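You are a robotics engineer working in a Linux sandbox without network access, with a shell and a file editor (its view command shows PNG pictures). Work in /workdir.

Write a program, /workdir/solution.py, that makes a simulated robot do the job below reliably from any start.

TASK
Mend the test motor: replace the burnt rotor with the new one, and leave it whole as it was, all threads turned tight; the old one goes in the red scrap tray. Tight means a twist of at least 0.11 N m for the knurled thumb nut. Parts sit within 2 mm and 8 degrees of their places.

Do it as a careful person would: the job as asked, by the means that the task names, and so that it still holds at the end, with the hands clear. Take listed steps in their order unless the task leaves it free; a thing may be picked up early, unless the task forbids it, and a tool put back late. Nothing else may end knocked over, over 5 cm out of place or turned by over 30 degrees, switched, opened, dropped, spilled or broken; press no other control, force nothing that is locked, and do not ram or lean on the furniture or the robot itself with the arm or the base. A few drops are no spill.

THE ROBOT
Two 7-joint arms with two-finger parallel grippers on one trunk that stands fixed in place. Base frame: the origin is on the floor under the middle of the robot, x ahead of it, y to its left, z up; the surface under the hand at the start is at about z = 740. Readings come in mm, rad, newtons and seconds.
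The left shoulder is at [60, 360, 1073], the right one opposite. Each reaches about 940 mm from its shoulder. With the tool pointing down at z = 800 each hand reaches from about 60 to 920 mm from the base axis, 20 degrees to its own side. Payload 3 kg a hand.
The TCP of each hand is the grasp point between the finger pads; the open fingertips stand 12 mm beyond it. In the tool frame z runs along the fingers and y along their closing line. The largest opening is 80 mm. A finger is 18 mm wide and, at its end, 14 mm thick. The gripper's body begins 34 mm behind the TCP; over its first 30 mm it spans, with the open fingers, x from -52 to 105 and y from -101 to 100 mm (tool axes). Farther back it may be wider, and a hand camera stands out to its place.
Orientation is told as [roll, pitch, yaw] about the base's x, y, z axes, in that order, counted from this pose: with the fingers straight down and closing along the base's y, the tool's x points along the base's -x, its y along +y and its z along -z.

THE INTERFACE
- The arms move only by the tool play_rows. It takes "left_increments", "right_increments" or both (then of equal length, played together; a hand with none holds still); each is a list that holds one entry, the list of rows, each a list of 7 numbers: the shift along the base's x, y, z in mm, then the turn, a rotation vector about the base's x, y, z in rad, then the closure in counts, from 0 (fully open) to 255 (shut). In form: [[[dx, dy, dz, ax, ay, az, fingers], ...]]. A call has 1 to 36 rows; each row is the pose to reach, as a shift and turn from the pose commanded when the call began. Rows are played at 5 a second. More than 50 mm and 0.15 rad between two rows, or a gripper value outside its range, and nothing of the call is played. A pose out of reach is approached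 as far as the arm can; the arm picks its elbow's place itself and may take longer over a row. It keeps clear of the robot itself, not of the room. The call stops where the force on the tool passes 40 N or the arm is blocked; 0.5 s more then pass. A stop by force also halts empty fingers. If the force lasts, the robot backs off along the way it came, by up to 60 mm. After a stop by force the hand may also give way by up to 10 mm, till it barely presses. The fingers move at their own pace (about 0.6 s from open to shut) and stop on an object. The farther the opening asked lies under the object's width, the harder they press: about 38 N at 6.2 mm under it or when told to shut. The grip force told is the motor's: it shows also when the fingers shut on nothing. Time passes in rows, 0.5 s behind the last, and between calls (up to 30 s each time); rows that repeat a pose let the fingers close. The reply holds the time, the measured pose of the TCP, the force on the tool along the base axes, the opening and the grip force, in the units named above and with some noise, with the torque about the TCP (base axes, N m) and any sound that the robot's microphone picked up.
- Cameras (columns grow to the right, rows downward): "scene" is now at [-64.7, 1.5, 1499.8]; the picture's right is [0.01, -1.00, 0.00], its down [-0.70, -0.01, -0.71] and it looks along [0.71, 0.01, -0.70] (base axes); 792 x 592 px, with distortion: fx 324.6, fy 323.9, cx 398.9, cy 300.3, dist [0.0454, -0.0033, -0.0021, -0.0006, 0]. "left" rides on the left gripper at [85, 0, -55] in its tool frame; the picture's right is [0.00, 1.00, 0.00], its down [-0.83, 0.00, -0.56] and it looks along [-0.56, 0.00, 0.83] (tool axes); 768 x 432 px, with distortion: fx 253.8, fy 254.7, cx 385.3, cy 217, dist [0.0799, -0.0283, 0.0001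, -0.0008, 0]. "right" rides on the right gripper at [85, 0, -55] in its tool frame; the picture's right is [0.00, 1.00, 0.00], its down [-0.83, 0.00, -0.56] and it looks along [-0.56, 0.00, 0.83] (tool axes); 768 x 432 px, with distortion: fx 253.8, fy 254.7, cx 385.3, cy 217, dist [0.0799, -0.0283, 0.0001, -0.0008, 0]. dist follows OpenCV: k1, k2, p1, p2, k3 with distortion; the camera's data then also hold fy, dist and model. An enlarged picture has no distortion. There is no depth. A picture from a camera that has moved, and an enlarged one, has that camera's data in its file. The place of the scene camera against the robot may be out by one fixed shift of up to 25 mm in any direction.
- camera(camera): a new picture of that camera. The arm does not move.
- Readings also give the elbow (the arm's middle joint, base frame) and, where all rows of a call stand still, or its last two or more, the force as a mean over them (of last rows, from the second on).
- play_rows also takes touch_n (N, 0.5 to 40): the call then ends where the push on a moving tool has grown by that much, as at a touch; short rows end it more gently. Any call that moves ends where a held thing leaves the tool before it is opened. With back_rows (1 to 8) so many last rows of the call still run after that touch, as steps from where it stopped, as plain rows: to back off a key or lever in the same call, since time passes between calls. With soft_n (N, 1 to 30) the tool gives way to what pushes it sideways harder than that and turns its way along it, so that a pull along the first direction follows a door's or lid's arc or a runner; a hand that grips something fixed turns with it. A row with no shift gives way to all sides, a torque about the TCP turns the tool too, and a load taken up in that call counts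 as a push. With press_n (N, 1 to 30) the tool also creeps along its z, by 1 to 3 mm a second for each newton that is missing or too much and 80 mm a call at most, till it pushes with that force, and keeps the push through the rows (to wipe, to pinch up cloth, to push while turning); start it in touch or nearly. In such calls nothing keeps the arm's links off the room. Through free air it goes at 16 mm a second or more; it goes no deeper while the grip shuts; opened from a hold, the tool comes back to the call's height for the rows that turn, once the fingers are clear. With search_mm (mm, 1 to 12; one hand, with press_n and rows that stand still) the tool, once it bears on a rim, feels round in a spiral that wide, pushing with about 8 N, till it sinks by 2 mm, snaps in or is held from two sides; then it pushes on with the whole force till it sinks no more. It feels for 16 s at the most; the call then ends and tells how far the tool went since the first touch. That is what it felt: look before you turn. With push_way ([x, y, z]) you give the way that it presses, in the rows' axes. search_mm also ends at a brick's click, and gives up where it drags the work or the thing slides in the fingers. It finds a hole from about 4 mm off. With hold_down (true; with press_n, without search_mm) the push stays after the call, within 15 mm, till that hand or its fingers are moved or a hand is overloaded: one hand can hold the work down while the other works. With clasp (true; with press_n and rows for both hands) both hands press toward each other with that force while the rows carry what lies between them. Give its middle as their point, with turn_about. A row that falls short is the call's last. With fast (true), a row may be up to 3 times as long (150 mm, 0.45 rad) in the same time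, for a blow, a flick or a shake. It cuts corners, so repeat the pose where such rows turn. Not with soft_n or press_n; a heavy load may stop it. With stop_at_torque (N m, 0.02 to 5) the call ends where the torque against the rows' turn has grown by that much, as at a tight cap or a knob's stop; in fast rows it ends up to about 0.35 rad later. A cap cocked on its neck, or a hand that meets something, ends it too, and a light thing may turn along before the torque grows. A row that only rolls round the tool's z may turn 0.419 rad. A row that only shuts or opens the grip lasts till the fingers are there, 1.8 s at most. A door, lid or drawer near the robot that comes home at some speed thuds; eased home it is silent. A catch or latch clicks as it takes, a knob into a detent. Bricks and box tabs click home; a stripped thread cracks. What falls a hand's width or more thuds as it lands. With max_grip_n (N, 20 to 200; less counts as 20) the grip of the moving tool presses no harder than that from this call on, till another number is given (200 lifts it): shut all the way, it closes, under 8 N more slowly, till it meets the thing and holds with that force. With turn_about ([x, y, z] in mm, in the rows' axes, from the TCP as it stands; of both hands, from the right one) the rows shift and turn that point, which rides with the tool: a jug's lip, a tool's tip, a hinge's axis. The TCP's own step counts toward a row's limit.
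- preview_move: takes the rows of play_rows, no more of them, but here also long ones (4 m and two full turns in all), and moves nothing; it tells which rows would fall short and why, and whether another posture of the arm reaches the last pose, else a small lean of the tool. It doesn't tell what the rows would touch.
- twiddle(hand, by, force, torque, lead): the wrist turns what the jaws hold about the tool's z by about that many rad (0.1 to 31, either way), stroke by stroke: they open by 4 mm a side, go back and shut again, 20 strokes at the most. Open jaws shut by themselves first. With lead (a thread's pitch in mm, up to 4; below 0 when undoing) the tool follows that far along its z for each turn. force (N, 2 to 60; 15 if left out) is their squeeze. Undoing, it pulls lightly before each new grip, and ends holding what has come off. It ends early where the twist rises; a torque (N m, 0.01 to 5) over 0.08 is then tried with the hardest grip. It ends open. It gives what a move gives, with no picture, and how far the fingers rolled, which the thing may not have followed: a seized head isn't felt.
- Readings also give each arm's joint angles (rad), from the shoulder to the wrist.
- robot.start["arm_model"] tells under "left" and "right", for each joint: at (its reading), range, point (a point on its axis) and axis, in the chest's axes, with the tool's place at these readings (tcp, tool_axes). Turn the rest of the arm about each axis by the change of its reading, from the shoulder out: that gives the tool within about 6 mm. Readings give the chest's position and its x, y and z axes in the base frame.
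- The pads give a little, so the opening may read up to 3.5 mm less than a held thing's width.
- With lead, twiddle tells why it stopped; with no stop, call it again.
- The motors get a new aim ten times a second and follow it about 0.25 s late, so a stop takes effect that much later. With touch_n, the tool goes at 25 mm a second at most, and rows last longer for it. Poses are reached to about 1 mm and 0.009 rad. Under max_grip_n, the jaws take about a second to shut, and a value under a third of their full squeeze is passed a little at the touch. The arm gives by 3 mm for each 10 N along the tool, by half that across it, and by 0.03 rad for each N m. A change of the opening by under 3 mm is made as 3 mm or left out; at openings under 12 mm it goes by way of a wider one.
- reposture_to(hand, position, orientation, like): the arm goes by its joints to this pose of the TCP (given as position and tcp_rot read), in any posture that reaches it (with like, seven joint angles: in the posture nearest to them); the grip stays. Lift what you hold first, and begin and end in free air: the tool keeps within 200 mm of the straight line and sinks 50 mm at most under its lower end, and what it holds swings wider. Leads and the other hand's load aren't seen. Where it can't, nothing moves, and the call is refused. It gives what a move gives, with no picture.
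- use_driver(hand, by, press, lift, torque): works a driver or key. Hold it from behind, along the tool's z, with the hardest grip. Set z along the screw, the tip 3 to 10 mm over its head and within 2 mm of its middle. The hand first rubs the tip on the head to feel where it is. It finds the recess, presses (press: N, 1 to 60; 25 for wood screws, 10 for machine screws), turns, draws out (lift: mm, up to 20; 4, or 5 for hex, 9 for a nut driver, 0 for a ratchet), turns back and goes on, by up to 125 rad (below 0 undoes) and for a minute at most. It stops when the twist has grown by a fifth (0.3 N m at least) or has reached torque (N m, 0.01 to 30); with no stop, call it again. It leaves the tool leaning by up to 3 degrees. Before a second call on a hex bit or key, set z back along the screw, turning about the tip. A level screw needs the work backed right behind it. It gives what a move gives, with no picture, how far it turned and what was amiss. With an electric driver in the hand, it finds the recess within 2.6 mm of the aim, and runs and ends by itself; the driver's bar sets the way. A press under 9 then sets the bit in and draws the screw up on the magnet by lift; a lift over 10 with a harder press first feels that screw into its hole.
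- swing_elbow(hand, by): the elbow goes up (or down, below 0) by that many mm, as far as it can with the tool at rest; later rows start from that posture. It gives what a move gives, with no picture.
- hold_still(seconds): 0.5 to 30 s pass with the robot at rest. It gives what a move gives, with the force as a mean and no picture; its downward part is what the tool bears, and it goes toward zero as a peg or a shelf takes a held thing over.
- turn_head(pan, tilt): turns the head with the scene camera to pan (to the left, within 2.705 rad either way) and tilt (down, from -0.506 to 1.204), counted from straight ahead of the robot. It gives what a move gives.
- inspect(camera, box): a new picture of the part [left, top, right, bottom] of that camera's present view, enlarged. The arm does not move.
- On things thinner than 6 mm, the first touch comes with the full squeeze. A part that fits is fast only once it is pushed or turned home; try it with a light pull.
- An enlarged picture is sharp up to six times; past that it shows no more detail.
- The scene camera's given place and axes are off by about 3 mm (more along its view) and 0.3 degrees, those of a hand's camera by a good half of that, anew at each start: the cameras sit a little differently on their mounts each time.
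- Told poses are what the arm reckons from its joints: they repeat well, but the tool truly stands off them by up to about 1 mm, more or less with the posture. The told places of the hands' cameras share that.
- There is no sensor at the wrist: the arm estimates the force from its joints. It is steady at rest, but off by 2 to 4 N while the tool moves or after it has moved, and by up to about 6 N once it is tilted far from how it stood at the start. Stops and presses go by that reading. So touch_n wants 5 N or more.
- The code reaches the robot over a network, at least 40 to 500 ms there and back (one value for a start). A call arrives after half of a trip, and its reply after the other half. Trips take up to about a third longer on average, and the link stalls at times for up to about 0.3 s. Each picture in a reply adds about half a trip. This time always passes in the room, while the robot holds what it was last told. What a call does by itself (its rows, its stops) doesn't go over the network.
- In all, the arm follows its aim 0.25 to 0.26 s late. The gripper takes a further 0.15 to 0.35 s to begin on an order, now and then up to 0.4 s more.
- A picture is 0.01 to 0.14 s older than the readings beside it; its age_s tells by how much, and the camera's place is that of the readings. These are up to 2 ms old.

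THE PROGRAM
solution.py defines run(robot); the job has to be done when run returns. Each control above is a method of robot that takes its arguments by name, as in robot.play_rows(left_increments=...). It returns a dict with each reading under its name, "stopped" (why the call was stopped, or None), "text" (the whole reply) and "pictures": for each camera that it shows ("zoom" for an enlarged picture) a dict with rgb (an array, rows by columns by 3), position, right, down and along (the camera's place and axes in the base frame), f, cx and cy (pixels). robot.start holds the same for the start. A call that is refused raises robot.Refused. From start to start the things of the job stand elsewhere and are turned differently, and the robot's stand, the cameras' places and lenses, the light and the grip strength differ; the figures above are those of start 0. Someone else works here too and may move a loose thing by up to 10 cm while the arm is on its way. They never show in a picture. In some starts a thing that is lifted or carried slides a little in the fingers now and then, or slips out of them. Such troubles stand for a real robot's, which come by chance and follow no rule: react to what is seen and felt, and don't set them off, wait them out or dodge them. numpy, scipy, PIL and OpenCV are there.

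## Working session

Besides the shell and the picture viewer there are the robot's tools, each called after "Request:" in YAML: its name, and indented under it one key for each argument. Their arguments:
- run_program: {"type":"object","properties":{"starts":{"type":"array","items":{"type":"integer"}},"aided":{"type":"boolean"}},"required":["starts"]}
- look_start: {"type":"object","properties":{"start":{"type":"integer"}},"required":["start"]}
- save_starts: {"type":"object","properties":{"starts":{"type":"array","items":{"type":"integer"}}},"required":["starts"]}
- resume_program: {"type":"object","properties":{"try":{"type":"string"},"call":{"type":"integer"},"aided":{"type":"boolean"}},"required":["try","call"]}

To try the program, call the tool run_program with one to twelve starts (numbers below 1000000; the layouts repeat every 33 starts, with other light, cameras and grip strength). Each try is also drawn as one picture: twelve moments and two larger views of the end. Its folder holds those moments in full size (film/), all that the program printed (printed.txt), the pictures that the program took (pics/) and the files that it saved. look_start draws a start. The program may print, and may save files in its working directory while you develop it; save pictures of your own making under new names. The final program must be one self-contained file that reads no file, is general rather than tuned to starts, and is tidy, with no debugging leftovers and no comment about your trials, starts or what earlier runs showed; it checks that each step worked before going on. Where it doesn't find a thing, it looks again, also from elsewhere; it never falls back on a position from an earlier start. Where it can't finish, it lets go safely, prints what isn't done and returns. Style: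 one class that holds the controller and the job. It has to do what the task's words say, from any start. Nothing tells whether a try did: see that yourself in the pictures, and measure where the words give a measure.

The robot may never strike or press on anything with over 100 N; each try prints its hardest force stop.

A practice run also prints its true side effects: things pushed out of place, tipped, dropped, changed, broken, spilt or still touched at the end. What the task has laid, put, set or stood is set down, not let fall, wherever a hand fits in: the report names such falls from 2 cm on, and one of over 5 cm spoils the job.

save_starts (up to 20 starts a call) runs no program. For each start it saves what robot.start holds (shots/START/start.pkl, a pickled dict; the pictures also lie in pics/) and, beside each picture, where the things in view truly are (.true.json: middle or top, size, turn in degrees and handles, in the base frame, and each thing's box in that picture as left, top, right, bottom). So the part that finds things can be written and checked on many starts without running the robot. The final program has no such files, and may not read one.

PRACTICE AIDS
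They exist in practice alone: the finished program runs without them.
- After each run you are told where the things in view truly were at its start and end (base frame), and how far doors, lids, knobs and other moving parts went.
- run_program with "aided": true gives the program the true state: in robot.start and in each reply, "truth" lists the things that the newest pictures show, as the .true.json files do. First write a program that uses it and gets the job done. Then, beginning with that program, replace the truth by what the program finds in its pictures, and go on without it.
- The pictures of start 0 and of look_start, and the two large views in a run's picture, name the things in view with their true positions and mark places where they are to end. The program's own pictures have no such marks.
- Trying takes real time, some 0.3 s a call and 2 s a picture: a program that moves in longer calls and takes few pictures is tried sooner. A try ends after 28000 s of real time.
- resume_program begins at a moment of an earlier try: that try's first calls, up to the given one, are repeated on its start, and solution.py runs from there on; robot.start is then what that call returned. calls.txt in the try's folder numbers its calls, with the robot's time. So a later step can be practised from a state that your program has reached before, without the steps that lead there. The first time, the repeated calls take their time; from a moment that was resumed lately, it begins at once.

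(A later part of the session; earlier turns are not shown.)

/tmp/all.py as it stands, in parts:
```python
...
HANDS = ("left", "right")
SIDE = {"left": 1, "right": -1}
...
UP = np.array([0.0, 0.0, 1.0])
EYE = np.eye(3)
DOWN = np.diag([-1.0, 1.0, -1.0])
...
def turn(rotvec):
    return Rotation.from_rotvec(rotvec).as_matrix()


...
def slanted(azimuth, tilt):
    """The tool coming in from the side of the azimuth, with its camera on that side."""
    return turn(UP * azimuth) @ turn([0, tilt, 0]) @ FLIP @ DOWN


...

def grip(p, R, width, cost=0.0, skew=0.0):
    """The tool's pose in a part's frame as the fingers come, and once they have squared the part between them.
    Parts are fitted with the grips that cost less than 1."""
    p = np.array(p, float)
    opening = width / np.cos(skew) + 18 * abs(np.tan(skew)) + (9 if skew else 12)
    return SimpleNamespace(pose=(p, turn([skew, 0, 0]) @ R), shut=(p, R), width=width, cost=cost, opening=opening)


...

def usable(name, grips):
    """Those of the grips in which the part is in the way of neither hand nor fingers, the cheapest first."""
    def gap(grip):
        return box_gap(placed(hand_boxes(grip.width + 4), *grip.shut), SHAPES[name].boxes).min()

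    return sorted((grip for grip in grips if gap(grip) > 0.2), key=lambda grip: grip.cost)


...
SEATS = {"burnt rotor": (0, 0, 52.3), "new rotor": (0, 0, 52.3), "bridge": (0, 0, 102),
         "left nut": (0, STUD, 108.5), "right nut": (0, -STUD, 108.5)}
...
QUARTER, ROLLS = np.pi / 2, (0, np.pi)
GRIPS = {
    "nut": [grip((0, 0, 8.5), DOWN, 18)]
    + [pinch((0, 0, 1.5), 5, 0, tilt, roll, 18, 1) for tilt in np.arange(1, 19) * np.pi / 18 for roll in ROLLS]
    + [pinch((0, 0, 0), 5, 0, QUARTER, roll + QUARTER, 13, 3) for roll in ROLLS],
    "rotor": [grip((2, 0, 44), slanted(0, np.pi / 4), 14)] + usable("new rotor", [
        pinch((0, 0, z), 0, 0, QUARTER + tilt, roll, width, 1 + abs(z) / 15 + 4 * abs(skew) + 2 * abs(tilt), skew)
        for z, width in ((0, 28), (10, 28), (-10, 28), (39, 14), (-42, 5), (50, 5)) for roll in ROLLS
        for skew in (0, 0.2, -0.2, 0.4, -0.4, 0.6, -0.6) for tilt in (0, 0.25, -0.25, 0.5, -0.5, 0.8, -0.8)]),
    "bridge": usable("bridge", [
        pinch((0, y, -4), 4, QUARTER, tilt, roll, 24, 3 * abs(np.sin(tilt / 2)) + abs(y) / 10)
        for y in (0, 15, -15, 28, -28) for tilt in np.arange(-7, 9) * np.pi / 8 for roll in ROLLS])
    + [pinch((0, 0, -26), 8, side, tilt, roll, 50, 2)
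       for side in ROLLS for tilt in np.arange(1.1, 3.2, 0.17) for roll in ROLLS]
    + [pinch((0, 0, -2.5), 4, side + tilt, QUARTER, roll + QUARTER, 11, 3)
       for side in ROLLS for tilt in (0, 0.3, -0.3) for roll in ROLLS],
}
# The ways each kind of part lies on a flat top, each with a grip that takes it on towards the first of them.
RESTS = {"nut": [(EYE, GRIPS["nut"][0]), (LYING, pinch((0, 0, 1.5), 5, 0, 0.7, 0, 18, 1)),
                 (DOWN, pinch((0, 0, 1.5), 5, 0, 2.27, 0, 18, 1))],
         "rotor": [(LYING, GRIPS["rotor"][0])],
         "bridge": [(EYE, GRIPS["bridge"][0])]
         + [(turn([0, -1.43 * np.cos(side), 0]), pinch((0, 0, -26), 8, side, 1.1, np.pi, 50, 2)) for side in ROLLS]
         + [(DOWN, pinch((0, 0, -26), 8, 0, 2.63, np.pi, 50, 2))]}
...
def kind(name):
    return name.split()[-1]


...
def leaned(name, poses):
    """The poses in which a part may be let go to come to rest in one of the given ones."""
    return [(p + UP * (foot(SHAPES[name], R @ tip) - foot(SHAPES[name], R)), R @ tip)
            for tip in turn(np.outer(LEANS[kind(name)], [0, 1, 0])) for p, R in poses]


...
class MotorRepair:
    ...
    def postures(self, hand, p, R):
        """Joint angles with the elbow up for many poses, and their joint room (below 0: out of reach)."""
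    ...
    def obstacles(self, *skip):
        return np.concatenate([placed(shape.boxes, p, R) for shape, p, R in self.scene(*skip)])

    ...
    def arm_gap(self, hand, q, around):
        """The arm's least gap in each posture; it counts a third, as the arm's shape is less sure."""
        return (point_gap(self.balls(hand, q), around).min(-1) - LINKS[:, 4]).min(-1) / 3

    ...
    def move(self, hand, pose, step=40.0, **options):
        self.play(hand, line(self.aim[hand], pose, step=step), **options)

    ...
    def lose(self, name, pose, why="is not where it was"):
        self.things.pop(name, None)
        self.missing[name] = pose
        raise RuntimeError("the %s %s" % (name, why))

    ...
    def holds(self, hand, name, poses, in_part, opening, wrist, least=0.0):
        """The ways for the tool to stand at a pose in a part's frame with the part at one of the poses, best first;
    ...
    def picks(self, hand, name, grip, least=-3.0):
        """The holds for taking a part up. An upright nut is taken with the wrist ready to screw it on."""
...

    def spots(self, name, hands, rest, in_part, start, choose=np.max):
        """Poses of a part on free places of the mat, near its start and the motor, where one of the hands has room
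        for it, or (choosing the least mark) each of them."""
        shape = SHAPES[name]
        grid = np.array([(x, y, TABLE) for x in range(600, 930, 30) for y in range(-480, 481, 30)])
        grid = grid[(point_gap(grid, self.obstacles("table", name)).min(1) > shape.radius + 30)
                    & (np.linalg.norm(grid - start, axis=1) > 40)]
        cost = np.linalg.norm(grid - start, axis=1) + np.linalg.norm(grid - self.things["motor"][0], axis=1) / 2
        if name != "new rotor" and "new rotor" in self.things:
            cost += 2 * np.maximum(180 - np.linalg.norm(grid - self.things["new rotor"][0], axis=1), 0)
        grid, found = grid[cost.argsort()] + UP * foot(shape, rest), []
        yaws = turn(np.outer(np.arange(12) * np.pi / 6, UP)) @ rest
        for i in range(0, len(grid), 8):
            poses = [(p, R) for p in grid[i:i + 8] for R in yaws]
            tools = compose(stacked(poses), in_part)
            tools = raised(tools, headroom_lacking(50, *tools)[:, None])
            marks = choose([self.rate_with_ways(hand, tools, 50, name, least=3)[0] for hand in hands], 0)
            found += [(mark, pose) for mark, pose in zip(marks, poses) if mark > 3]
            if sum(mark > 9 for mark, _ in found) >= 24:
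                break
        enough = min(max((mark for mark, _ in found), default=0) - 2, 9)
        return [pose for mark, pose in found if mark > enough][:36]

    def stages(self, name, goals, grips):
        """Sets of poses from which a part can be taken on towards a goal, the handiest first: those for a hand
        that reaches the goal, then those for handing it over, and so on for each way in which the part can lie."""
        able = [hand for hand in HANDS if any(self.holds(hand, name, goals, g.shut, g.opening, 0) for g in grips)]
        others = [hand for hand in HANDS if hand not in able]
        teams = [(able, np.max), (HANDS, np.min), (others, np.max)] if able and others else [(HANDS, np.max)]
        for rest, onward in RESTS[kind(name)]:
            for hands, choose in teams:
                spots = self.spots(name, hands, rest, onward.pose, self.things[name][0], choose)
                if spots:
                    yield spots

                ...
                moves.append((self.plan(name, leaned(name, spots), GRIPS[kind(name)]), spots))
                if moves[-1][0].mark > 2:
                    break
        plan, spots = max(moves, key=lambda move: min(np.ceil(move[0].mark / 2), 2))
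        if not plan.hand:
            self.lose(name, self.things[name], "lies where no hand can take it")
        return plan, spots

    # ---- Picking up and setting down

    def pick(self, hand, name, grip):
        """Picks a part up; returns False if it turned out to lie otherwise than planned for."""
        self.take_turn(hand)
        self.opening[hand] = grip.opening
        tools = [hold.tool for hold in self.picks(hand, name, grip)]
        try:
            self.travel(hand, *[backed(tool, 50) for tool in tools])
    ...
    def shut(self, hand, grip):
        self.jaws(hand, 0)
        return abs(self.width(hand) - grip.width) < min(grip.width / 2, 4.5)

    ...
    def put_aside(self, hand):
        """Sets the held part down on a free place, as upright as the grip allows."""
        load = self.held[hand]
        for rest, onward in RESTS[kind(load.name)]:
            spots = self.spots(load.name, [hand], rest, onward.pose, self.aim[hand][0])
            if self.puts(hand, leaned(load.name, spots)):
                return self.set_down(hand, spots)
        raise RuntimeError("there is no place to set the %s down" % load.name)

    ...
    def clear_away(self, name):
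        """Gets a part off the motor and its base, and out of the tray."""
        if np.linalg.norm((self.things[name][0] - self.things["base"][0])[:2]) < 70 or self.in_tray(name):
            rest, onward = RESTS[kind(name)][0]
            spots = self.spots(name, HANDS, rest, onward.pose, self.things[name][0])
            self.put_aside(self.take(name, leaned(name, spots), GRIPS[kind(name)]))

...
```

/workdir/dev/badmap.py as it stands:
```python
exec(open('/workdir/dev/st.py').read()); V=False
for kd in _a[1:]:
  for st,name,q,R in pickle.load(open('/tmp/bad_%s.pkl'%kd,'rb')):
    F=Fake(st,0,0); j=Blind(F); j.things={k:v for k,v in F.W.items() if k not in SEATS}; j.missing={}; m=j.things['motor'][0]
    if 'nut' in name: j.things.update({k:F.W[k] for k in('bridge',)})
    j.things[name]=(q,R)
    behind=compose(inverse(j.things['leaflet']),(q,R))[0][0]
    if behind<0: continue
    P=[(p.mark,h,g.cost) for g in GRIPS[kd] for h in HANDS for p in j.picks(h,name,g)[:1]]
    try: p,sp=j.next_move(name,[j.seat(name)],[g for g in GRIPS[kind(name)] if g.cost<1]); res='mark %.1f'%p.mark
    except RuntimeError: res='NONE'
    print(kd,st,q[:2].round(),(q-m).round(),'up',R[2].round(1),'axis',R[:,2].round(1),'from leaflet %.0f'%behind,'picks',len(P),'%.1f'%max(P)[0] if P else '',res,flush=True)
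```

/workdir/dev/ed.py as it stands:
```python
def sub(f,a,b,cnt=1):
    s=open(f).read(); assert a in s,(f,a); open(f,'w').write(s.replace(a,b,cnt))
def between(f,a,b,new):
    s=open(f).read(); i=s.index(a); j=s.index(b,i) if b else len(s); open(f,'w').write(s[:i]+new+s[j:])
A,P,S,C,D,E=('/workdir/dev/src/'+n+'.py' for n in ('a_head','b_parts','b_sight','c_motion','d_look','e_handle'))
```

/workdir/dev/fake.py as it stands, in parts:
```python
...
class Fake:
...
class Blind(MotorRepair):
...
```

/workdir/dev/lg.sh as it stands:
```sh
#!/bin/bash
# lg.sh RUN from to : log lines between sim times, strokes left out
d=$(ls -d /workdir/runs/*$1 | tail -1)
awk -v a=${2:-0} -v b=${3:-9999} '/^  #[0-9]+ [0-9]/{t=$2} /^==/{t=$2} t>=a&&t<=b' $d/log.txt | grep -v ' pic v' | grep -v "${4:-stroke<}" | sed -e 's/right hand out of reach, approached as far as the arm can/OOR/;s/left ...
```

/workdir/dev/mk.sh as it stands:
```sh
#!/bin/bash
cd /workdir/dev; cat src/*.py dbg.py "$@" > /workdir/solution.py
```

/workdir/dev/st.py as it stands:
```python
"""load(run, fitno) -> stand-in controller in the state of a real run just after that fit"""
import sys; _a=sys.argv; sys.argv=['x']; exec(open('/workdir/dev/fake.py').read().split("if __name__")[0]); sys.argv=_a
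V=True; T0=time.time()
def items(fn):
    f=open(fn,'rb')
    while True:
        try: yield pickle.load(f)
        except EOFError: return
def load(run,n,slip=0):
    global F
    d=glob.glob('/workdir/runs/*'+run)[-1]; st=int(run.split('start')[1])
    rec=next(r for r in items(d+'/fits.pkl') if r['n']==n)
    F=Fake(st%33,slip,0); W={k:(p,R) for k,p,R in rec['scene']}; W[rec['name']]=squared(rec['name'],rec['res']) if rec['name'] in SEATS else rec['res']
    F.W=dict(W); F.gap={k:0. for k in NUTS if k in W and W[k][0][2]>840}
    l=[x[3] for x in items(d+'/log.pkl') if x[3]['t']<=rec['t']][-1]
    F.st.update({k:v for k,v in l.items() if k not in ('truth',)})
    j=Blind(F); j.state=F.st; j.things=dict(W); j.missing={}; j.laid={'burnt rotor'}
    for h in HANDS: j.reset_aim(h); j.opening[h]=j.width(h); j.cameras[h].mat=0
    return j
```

```bash
cd /workdir/dev; cat > /tmp/p5.py <<'EOF'
exec(open('ed.py').read())
between(P,'def grip(','def usable(','''def grip(p, R, width, cost=0.0, skew=np.zeros(3)):
    """The tool's pose in a part's frame as the fingers come, turned by a skew, and once they have squared the part
    between them. Parts are fitted with the grips that cost less than 1."""
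    p, angle = np.array(p, float), np.linalg.norm(skew)
    opening = width / np.cos(angle) + 18 * np.tan(angle) + (9 if angle else 12)
    return SimpleNamespace(pose=(p, turn(skew) @ R), shut=(p, R), width=width, opening=opening,
                           cost=cost + bool(angle) + 3 * angle)


def pinch(point, back, azimuth, tilt, roll, width, cost, skew=np.zeros(3)):
    """A grip that comes at a point from the side of the azimuth, with the TCP so far short of it."""
    R = slanted(azimuth, tilt) @ turn(UP * roll)
    return grip(point - R[:, 2] * back, R, width, cost, skew)


def skews(axes, *angles):
    return [np.zeros(3)] + [EYE[axis] * angle * way for axis in axes for angle in angles for way in (1, -1)]


''')
between(P,'    "rotor": [grip((2','# The ways each kind','''    "rotor": [grip((2, 0, 44), slanted(0, np.pi / 4), 14)] + usable("new rotor", [
        pinch((0, 0, z), 0, 0, QUARTER + tilt, roll, width, 1 + abs(z) / 15 + 2 * abs(tilt), skew)
        for z, width in ((0, 28), (10, 28), (-10, 28), (39, 14), (-42, 5), (50, 5)) for roll in ROLLS
        for skew in skews([0], 0.2, 0.4, 0.6) for tilt in (0, 0.25, -0.25, 0.5, -0.5, 0.8, -0.8)]),
    "bridge": usable("bridge", [
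        pinch((0, y, -4), 4, QUARTER, tilt, roll, 24, 3 * abs(np.sin(tilt / 2)) + abs(y) / 10, skew)
        for y in (0, 15, -15, 28, -28) for tilt in np.arange(-7, 9) * np.pi / 8 for roll in ROLLS
        for skew in skews([1], 0.3) + skews([2], 0.3, 0.6)[1:]])
    + [pinch((0, 0, -26), 8, side, tilt, roll, 50, 2, skew)
       for side in ROLLS for tilt in np.arange(1.1, 3.2, 0.17) for roll in ROLLS for skew in skews([0, 2], 0.3)]
    + [pinch((0, y, -2.5), 4, side + tilt, QUARTER, roll + QUARTER, width, 3, skew)
       for y, width in ((0, 11), (36, 8), (-36, 8)) for side in ROLLS for tilt in (0, 0.3, -0.3, 0.6, -0.6)
       for roll in ROLLS for skew in skews([0], 0.3, 0.6) + skews([1], 0.3)[1:]],
}
''')
between(E,'    def stages(','    # ---- Picking up','''    def stages(self, name, teams, start):
        """Sets of poses in which to lay a part down, the handiest first: for each way in which it can lie those from
        which the teams of hands can take it on towards upright, and then any with room for a hand from above."""
        rests = [(rest, onward.pose) for rest, onward in RESTS[kind(name)]]
        for rest, in_part in rests + [(rest, (np.zeros(3), rest.T @ DOWN)) for rest, _ in rests]:
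            for hands, choose in teams:
                spots = self.spots(name, hands, rest, in_part, start, choose)
                if spots:
                    yield spots

    def next_move(self, name, goals, grips):
        """The plan for taking a part to a goal, or else one for laying it handier, with the poses for that.
        It is laid for a hand that reaches the goal if that can be done, or else where it can be handed over."""
        moves = [(self.plan(name, goals, grips), None)]
        if moves[0][0].mark <= 2:
            able = [hand for hand in HANDS if any(self.holds(hand, name, goals, g.shut, g.opening, 0) for g in grips)]
            others = [hand for hand in HANDS if hand not in able]
            teams = [(able, np.max), (HANDS, np.min), (others, np.max)] if able and others else [(HANDS, np.max)]
            grips = GRIPS[kind(name)]
            for spots in self.stages(name, teams, self.things[name][0]):
                moves.append((self.plan(name, leaned(name, spots), grips), spots))
                if moves[-1][0].mark > 2:
                    break
                if len(moves) == 2:
                    grips = [grip for grip in grips if any(self.picks(hand, name, grip) for hand in HANDS)]
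        plan, spots = max(moves, key=lambda move: min(np.ceil(move[0].mark / 2), 2))
        if not plan.hand:
            self.lose(name, self.things[name], "lies where no hand can take it")
        return plan, spots

''')
sub(E,'''        for rest, onward in RESTS[kind(load.name)]:
            spots = self.spots(load.name, [hand], rest, onward.pose, self.aim[hand][0])
''','''        for spots in self.stages(load.name, [([hand], np.max)], self.aim[hand][0]):
''')
sub(E,'''            rest, onward = RESTS[kind(name)][0]
            spots = self.spots(name, HANDS, rest, onward.pose, self.things[name][0])
''','''            spots = next(self.stages(name, [(HANDS, np.max)], self.things[name][0]))
''')
sub(E,"def spots(self, name, hands, rest, in_part, start, choose=np.max):","def spots(self, name, hands, rest, in_part, start, choose):")
EOF
python /tmp/p5.py; export OMP_NUM_THREADS=1; python - <<'EOF'
import time; t=time.time()
exec(open('/workdir/dev/off.py').read()); print({k:len(v) for k,v in GRIPS.items()},time.time()-t, GRIPS['bridge'][0].pose,GRIPS['bridge'][0].cost,sum(g.cost<1 for g in GRIPS['bridge']))
EOF
(python badmap.py bridge  > /tmp/o1.txt 2>&1) & python badmap.py rotor > /tmp/o2.txt 2>&1; wait;  cat /tmp/o1.txt /tmp/o2.txt | sed 's/  */ /g'
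```

```text
{'nut': 39, 'rotor': 365, 'bridge': 1450} 0.6677987575531006 (array([0., 0., 0.]), array([[ 0.,  1.,  0.],
       [ 1., -0.,  0.],
       [ 0.,  0., -1.]])) 0.0 6
bridge 23 [593. -49.] [-127. -29. 3.] up [ 0. 0. -1.] axis [ 0. 0. -1.] from leaflet 15 picks 5 3.6 mark 3.2
bridge 24 [665. 62.] [-55. -18. 13.] up [1. 0. 0.1] axis [ 1. -0. 0.1] from leaflet 81 picks 2 -1.5 mark -1.5
bridge 12 [784. 24.] [64. 94. 13.] up [-1. 0. 0.1] axis [-0.5 -0.9 0.1] from leaflet 151 picks 3 2.2 mark 2.2
bridge 16 [921. -57.] [151. -37. 13.] up [-1. 0. 0.1] axis [0. 1. 0.1] from leaflet 299 picks 0 NONE
bridge 19 [851. 29.] [131. -1. 13.] up [-1. 0. 0.1] axis [0.3 0.9 0.1] from leaflet 221 picks 0 NONE
bridge 0 [844. 0.] [124. 120. 32.] up [0. 0. 1.] axis [0. 0. 1.] from leaflet 276 picks 9 5.5 mark 5.5
bridge 27 [914. -83.] [194. -13. 3.] up [ 0. 0. -1.] axis [ 0. 0. -1.] from leaflet 324 picks 0 NONE
bridge 20 [689. 4.] [-81. 74. 3.] up [ 0. 0. -1.] axis [ 0. 0. -1.] from leaflet 38 picks 11 -0.3 mark -0.3
bridge 1 [677. 101.] [-93. 121. 13.] up [1. 0. 0.1] axis [0.9 0.4 0.1] from leaflet 60 picks 10 4.4 mark 4.4
bridge 8 [657. -30.] [-63. -60. 32.] up [0. 0. 1.] axis [0. 0. 1.] from leaflet 92 picks 17 12.0 mark 2.8
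bridge 19 [861. 103.] [141. 73. 32.] up [0. 0. 1.] axis [0. 0. 1.] from leaflet 236 picks 25 12.0 mark 12.0
bridge 23 [844. 17.] [124. 37. 3.] up [ 0. 0. -1.] axis [ 0. 0. -1.] from leaflet 266 picks 2 -2.7 mark -2.7
bridge 5 [812. 132.] [92. 52. 13.] up [-1. 0. 0.1] axis [-0.9 -0.5 0.1] from leaflet 240 picks 16 11.5 NONE
bridge 2 [833. -46.] [113. -26. 13.] up [1. 0. 0.1] axis [ 0.3 -0.9 0.1] from leaflet 259 picks 2 2.3 mark 2.3
bridge 12 [784. -5.] [64. 65. 32.] up [0. 0. 1.] axis [0. 0. 1.] from leaflet 154 picks 18 12.0 mark 1.7
bridge 31 [778. 122.] [58. 92. 13.] up [1. 0. 0.1] axis [-0.8 -0.6 0.1] from leaflet 207 picks 12 11.4 mark 11.4
rotor 13 [856. 7.] [136. 77. 14.] up [1. 0. 0.] axis [0.3 1. 0. ] from leaflet 250 picks 1 2.6 mark 2.6
rotor 15 [757. 154.] [-13. 124. 14.] up [1. 0. 0.] axis [-1. 0.1 0. ] from leaflet 113 picks 0 NONE
rotor 1 [844. -38.] [ 74. -18. 14.] up [1. 0. 0.] axis [ 0.6 -0.8 0. ] from leaflet 229 picks 0 NONE
rotor 14 [866. 15.] [146. -15. 14.] up [1. 0. 0.] axis [-0.9 0.4 0. ] from leaflet 283 picks 0 NONE
rotor 5 [821. 56.] [101. -24. 14.] up [1. 0. 0.] axis [ 1. -0.3 0. ] from leaflet 249 picks 15 5.3 NONE
```

```bash
cd /workdir/dev; cat > /tmp/t.py <<'EOF'
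exec(open('/workdir/dev/st.py').read()); V=False
def setup(kd,k):
    global F
    st,name,q,R=[b for b in pickle.load(open('/tmp/bad_%s.pkl'%kd,'rb')) if b[0]==k][0]
    F=Fake(st,0,0); j=Blind(F); j.things={k:v for k,v in F.W.items() if k not in SEATS}; j.missing={}; j.things[name]=(q,R); return j,name
for kd,k in(('rotor',5),('bridge',5)):
    j,name=setup(kd,k)
    P=sorted([(p.mark,h,i) for i,g in enumerate(GRIPS[kd]) for h in HANDS for p in j.picks(h,name,g)[:1]])[::-1]
    for m,h,i in P[:3]:
        g=GRIPS[kd][i]; print(kd,h,round(m,1),g.shut[0],g.shut[1][:,2],g.width,j.picks(h,name,g)[0].tool[1][:,2], j.picks(h,name,g)[0].shift)
    for sp in j.stages(name,[(HANDS,np.max)],j.things[name][0]):
        print('  ',{tuple(p[0][:2].astype(int).tolist()) for p in sp},[len(j.holds(h,name,leaned(name,sp),GRIPS[kd][i].shut,GRIPS[kd][i].width+12,0)) for m,h,i in P[:3]])
for kd,k in(('rotor',1),('rotor',14),('bridge',19)):
    j,name=setup(kd,k); p=j.things[name][0]; print(kd,k,p,j.things['leaflet'][0])
    for h in HANDS:
        for tilt in (0,.25,.5,.8):
            az=np.arctan2(360*SIDE[h]-p[1],60-p[0]); R=np.array([slanted(az,tilt)@turn(UP*a) for a in np.arange(4)*np.pi/2]); q,room=j.postures(h,np.tile(p,(4,1)),R)
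            print('  ',h,tilt,'room',room.round(2)*100,'q3',q[0,3].round(2),'armgap',j.arm_gap(h,q,j.obstacles(name))*3)
EOF
OMP_NUM_THREADS=1 python /tmp/t.py
```

```text
rotor left 5.3 [0. 0. 0.] [-1.   0.   0.2] 28 [ 0.2  0.1 -1. ] [-1.5 -1.2  8.8]
rotor left 3.1 [ 0.  0. 10.] [-1.   0.   0.2] 28 [ 0.2 -0.2 -1. ] [-0.7  1.8  8.8]
rotor left 2.4 [ 0.  0. 10.] [-1.   0.   0.2] 28 [ 0.2 -0.1 -1. ] [0.  0.7 5.4]
   {(780, -240), (870, -60), (840, -30), (840, -210), (900, -120), (840, -180), (870, -30), (870, -210), (900, -90), (870, 0), (870, -180), (840, -150), (810, -240), (900, -60), (870, 30), (870, -150), (840, -120), (810, -210), (900, -210), (840, -90), (870, -120), (900, -180), (870, -90), (840, -60), (900, -150)} [0, 0, 0]
   {(780, -240), (810, -240), (810, -210)} [0, 0, 0]
bridge left 11.5 [ -4.  -36.   -2.5] [ 1. -0. -0.] 8 [-0.1 -0.1 -1. ] [ 0.1 -0.   0.9]
bridge left 8.1 [-3.8 34.8 -2.5] [ 1.   0.3 -0. ] 8 [ 0.2 -0.2 -1. ] [0.1 0.2 2.1]
bridge left 8.0 [-3.8 34.8 -2.5] [ 1.   0.3 -0. ] 8 [ 0.2 -0.2 -1. ] [0.1 0.2 2.1]
   {(810, -210), (810, -180), (780, -210), (750, -210)} [0, 0, 0]
   {(810, -180), (870, 390), (630, -180), (840, -120), (750, -210), (810, -210), (840, -150), (780, -210), (840, -180), (870, 420)} [0, 0, 0]
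   {(810, -180), (870, 390), (630, -180), (840, -120), (750, -210), (810, -210), (840, -150), (780, -210), (840, -180), (870, 420)} [0, 0, 0]
   {(810, -180), (870, -150), (870, 390), (840, -30), (840, -120), (870, 420), (870, -90), (870, -120), (870, 360), (840, -180), (840, -60), (840, -150), (900, -120), (870, -180), (840, -90), (900, 390), (870, 330)} [0, 0, 0]
   {(810, -210), (810, -180), (780, -210), (750, -210)} [0, 0, 0]
   {(810, -210), (810, -180), (780, -210), (750, -210)} [0, 0, 0]
   {(810, -210), (810, -180), (780, -210), (750, -210)} [0, 0, 0]
   {(810, -210), (810, -180), (780, -210), (750, -210)} [0, 0, 0]
rotor 1 [843.9 -38.  754.1] [615.  -18.7 740. ]
   left 0 room [-100. -100. -100. -100.] q3 0.55 armgap [-77.2 -77.2 -77.2 -76.7]
   left 0.25 room [-100. -100. -100. -100.] q3 0.55 armgap [-37.4 -67.7 -43.6 -36.8]
   left 0.5 room [-100. -100. -100. -100.] q3 0.55 armgap [-61.2 -54.6 -28.9 -63.9]
   left 0.8 room [-18. -18. -18. -18.] q3 0.79 armgap [-48.9 -48.9 -48.9 -48.9]
   right 0 room [-100. -100. -100. -100.] q3 0.55 armgap [-62.7 -66.9 -39.2 -56.7]
   right 0.25 room [-100. -100. -100. -100.] q3 0.55 armgap [-52.6   0.5 -55.2 -56.8]
   right 0.5 room [11. 11. 11. 11.] q3 1.0 armgap [-16.7 -16.8 -16.7 -16.7]
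   right 0.8 room [-35. -35. -35. -35.] q3 1.13 armgap [-22.3 -22.3 -22.4 -22.3]
rotor 14 [866.1  15.4 754.1] [582.9  18.  740. ]
   left 0 room [-100. -100. -100. -100.] q3 0.55 armgap [-64.6 -64.6 -62.7 -63. ]
   left 0.25 room [-100. -100. -100. -100.] q3 0.55 armgap [-67.8 -67.9 -38.9 -38.8]
   left 0.5 room [-100. -100. -100. -100.] q3 0.55 armgap [-69.6 -22.8 -32.8 -33.9]
   left 0.8 room [-19. -19. -19. -19.] q3 0.82 armgap [-46.3 -46.3 -46.3 -46.3]
   right 0 room [-100. -100. -100. -100.] q3 0.55 armgap [-60.7 -31.9 -62.7 -63. ]
   right 0.25 room [-100. -100. -100. -100.] q3 0.72 armgap [-16.2 -23.7 -12.7 -18.9]
   right 0.5 room [-100. -100. -100. -100.] q3 0.8 armgap [ -8.8 -64.   -8.8 -17.4]
   right 0.8 room [-100. -100. -100. -100.] q3 0.55 armgap [-62.9 -64.  -64.6 -64.6]
bridge 19 [851.4  29.  753. ] [635.8 -60.3 740. ]
   left 0 room [-100. -100. -100. -100.] q3 0.55 armgap [-58.  -58.  -58.  -57.9]
   left 0.25 room [-100. -100. -100. -100.] q3 0.55 armgap [-57.5 -59.5 -55.5 -53.6]
   left 0.5 room [17. 17. 17. 17.] q3 0.87 armgap [-2.8  4.3 -2.8  4.3]
   left 0.8 room [-30. -30. -30. -30.] q3 1.04 armgap [-15.9 -15.9 -15.9 -15.9]
   right 0 room [-100. -100. -100. -100.] q3 0.55 armgap [-25.7 -76.3 -46.9 -72.8]
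   right 0.25 room [-100. -100. -100. -100.] q3 0.77 armgap [-28.8 -44.3 -41.2 -30.1]
   right 0.5 room [-100. -100. -100. -100.] q3 0.55 armgap [-71.8 -75.6 -74.1 -69.4]
   right 0.8 room [-15. -15. -15. -15.] q3 0.73 armgap [-56.2 -56.2 -56.2 -56.2]
```

```bash
cd /workdir/dev; cat > /tmp/p6.py <<'EOF'
exec(open('ed.py').read())
sub(E,'''            others = [hand for hand in HANDS if hand not in able]
            teams = [(able, np.max), (HANDS, np.min), (others, np.max)] if able and others else [(HANDS, np.max)]
''','''            teams = [(able or HANDS, np.max)] + [(HANDS, np.min)] * (len(able) == 1)
            teams += [([hand], np.max) for hand in HANDS if [hand] != able]
''')
EOF
python /tmp/p6.py; export OMP_NUM_THREADS=1; (python fake.py 0 2 3 5 9 12 19 22 30 32 > /tmp/o1.txt 2>&1) & python badmap.py rotor > /tmp/o2.txt 2>&1; python badmap.py bridge 2>&1 | grep 'bridge 5' >> /tmp/o2.txt; wait;  cat /tmp/o1.txt /tmp/o2.txt | sed 's/  */ /g' | grep -v '^==\|mended'; ./mk.sh; W=150 ./lg.sh 027_start9 395 425 | grep -v 'spot ' | cut -c1-170
```

```text
 0 OK sim 569 cpu 11 pics 39 slips 0 worst (0.8, 'left nut', 390.1)
 !! touch right holder -1.4 [ 757.7 -126.8 761.3] holding new rotor
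 2 OK sim 576 cpu 11 pics 39 slips 0 worst (-1.4, 'holder', 237.6)
 3 OK sim 596 cpu 16 pics 39 slips 0 worst (0.2, 'motor', 294.4)
 5 OK sim 588 cpu 15 pics 39 slips 0 worst (0.6, 'right nut', 476.8)
 9 OK sim 567 cpu 13 pics 39 slips 0 worst (0.9, 'left nut', 388.4)
 12 OK sim 556 cpu 9 pics 36 slips 0 worst (0.9, 'right nut', 506.5)
 19 OK sim 602 cpu 15 pics 39 slips 0 worst (0.8, 'right nut', 112.0)
 22 OK sim 596 cpu 18 pics 40 slips 0 worst (0.4, 'motor', 296.8)
 !! touch right holder -3.2 [ 689.5 -127.1 756.6] holding new rotor
 30 OK sim 571 cpu 12 pics 39 slips 0 worst (-3.2, 'holder', 242.8)
 !! touch left tray -1.9 [817.9 113.1 784.1] holding None
 !! touch left tray -2.0 [817.9 113.1 754.1] holding None
 !! touch left tray -11.3 [817.9 113.1 754.1] holding new rotor
 !! touch left tray -10.4 [817.9 113.1 784.1] holding new rotor
 !! touch left tray -1.4 [679.5 393.8 784.1] holding new rotor
 32 OK sim 606 cpu 15 pics 39 slips 0 worst (-1.4, 'tray', 262.2)
rotor 13 [856. 7.] [136. 77. 14.] up [1. 0. 0.] axis [0.3 1. 0. ] from leaflet 250 picks 1 2.6 mark 2.6
rotor 15 [757. 154.] [-13. 124. 14.] up [1. 0. 0.] axis [-1. 0.1 0. ] from leaflet 113 picks 0 NONE
rotor 1 [844. -38.] [ 74. -18. 14.] up [1. 0. 0.] axis [ 0.6 -0.8 0. ] from leaflet 229 picks 0 NONE
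rotor 14 [866. 15.] [146. -15. 14.] up [1. 0. 0.] axis [-0.9 0.4 0. ] from leaflet 283 picks 0 NONE
rotor 5 [821. 56.] [101. -24. 14.] up [1. 0. 0.] axis [ 1. -0.3 0. ] from leaflet 249 picks 15 5.3 mark 2.3
bridge 5 [812. 132.] [92. 52. 13.] up [-1. 0. 0.1] axis [-0.9 -0.5 0.1] from leaflet 240 picks 16 11.5 mark 11.5
 #170 395.9 feel<install r 6 [722.9,-70.6,855.0] [-0.002,-0.003,1.533] F [0.7,-0.4,-1.7] w 23.8 37.7 -0.056 -1.15 ["stopped in row 6 (right hand): the
 #171 398.6 press<install r 10 [723.3,-70.6,853.7] [0.0,-0.009,1.53] F [-1.2,-2.4,7.7] w 23.8 37.8 -0.052 -1.152 
 #172 415.5 press<install r 3 [725.0,-70.5,852.0] [-0.003,-0.009,1.543] F [-1.8,-2.3,6.7] w 23.8 37.8 -0.03 -1.154 ['the right tool went since the fir
 #173 417.8 jaws<release r 1 [724.7,-70.7,852.2] [-0.002,-0.011,1.543] F [-0.4,-0.7,-0.8] w 35.8 0.1 -0.028 -1.155 
 #174 419.3 release<install r 4 [724.8,-71.1,897.3] [0.0,0.005,1.529] F [0.7,0.2,-2.5] w 35.8 0.1 -0.035 -1.129 
 fit121 see_motor motor q 0.63 at [721.9 -70.8 739.9] z [-0. -0. 1.] moved [-0.2 -0.3 -0.1] [ 0. -0. 0.01] ERR [ 1.9 -0.8 -0.1] tilt 0
 fit122 look bridge q 0.49 at [722.7 -70.7 844.3] z [-0. 0. 1.] moved [0.8 0.1 2.5] [-0. -0. -0.01] ERR [ 0.7 -2.7 -4.2] tilt 13
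!! TROUBLE the bridge has not gone home
== 419.3 install bridge cpu 26
 pick right bridge cost 0.0 [0. 0. 0.] [ 0. 0. -1.]
 #176 420.9 travel<pick r 1 [722.7,-71.0,894.6] [-0.002,-0.003,1.52] F [0.4,-0.3,-1.5] w 35.8 0.0 -0.031 -1.126 
 fit123 see_motor motor q 0.64 at [722.2 -70.7 739.9] z [ 0. -0. 1.] moved [ 0.3 0.1 -0.1] [ 0. 0. -0.] ERR [ 2.2 -0.7 -0.1] tilt 0
 fit124 look bridge q 0.45 at [723.3 -70.6 845.1] z [ 0. -0. 1.] moved [ 0.3 -0. 0.8] [ 0. 0. -0.01] ERR [ 1.3 -2.6 -3.4] tilt 13
 #178 422.5 pick<pick r 1 [722.7,-70.4,875.1] [0.002,-0.002,1.52] F [0.6,0.5,-2.3] w 35.8 0.1 -0.03 -1.124 
 #179 424.4 feel<pick r 6 [723.5,-70.7,844.9] [0.002,-0.002,1.511] F [-0.5,-0.1,0.0] w 35.8 0.2 -0.026 -1.117 
```

```bash
cd /workdir; ls; ls dev dev/src; wc -l dev/src/*.py solution.py; cat dev/mk.sh
```

```text
dev
mont.py
pics
runs
shots
solution.py
start0
tab.py
dev:
an1.py
badmap.py
bak
cat.py
dbg.py
dbg_old.py
dropmap.py
e1.py
e10.py
e11.py
e12.py
e2.py
e3.py
e4.py
e5.py
e6.py
e7.py
e8.py
e9.py
ed.py
fake.py
geo.py
kin0.py
kin1.py
lg.sh
mk.sh
off.py
old
qd.py
rep.py
slips.py
sp.py
src
st.py
t1.py
t10.py
t2.py
t3.py
t4.py
t5.py
t6.py
t7.py
t8.py
t9.py
tw.py
viz.py
xlib.py

dev/src:
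a_head.py
b_parts.py
b_sight.py
c_motion.py
d_look.py
e_handle.py
   170 dev/src/a_head.py
   183 dev/src/b_parts.py
   236 dev/src/b_sight.py
   270 dev/src/c_motion.py
   206 dev/src/d_look.py
   443 dev/src/e_handle.py
  1575 solution.py
  3083 total
#!/bin/bash
cd /workdir/dev; cat src/*.py dbg.py "$@" > /workdir/solution.py
```

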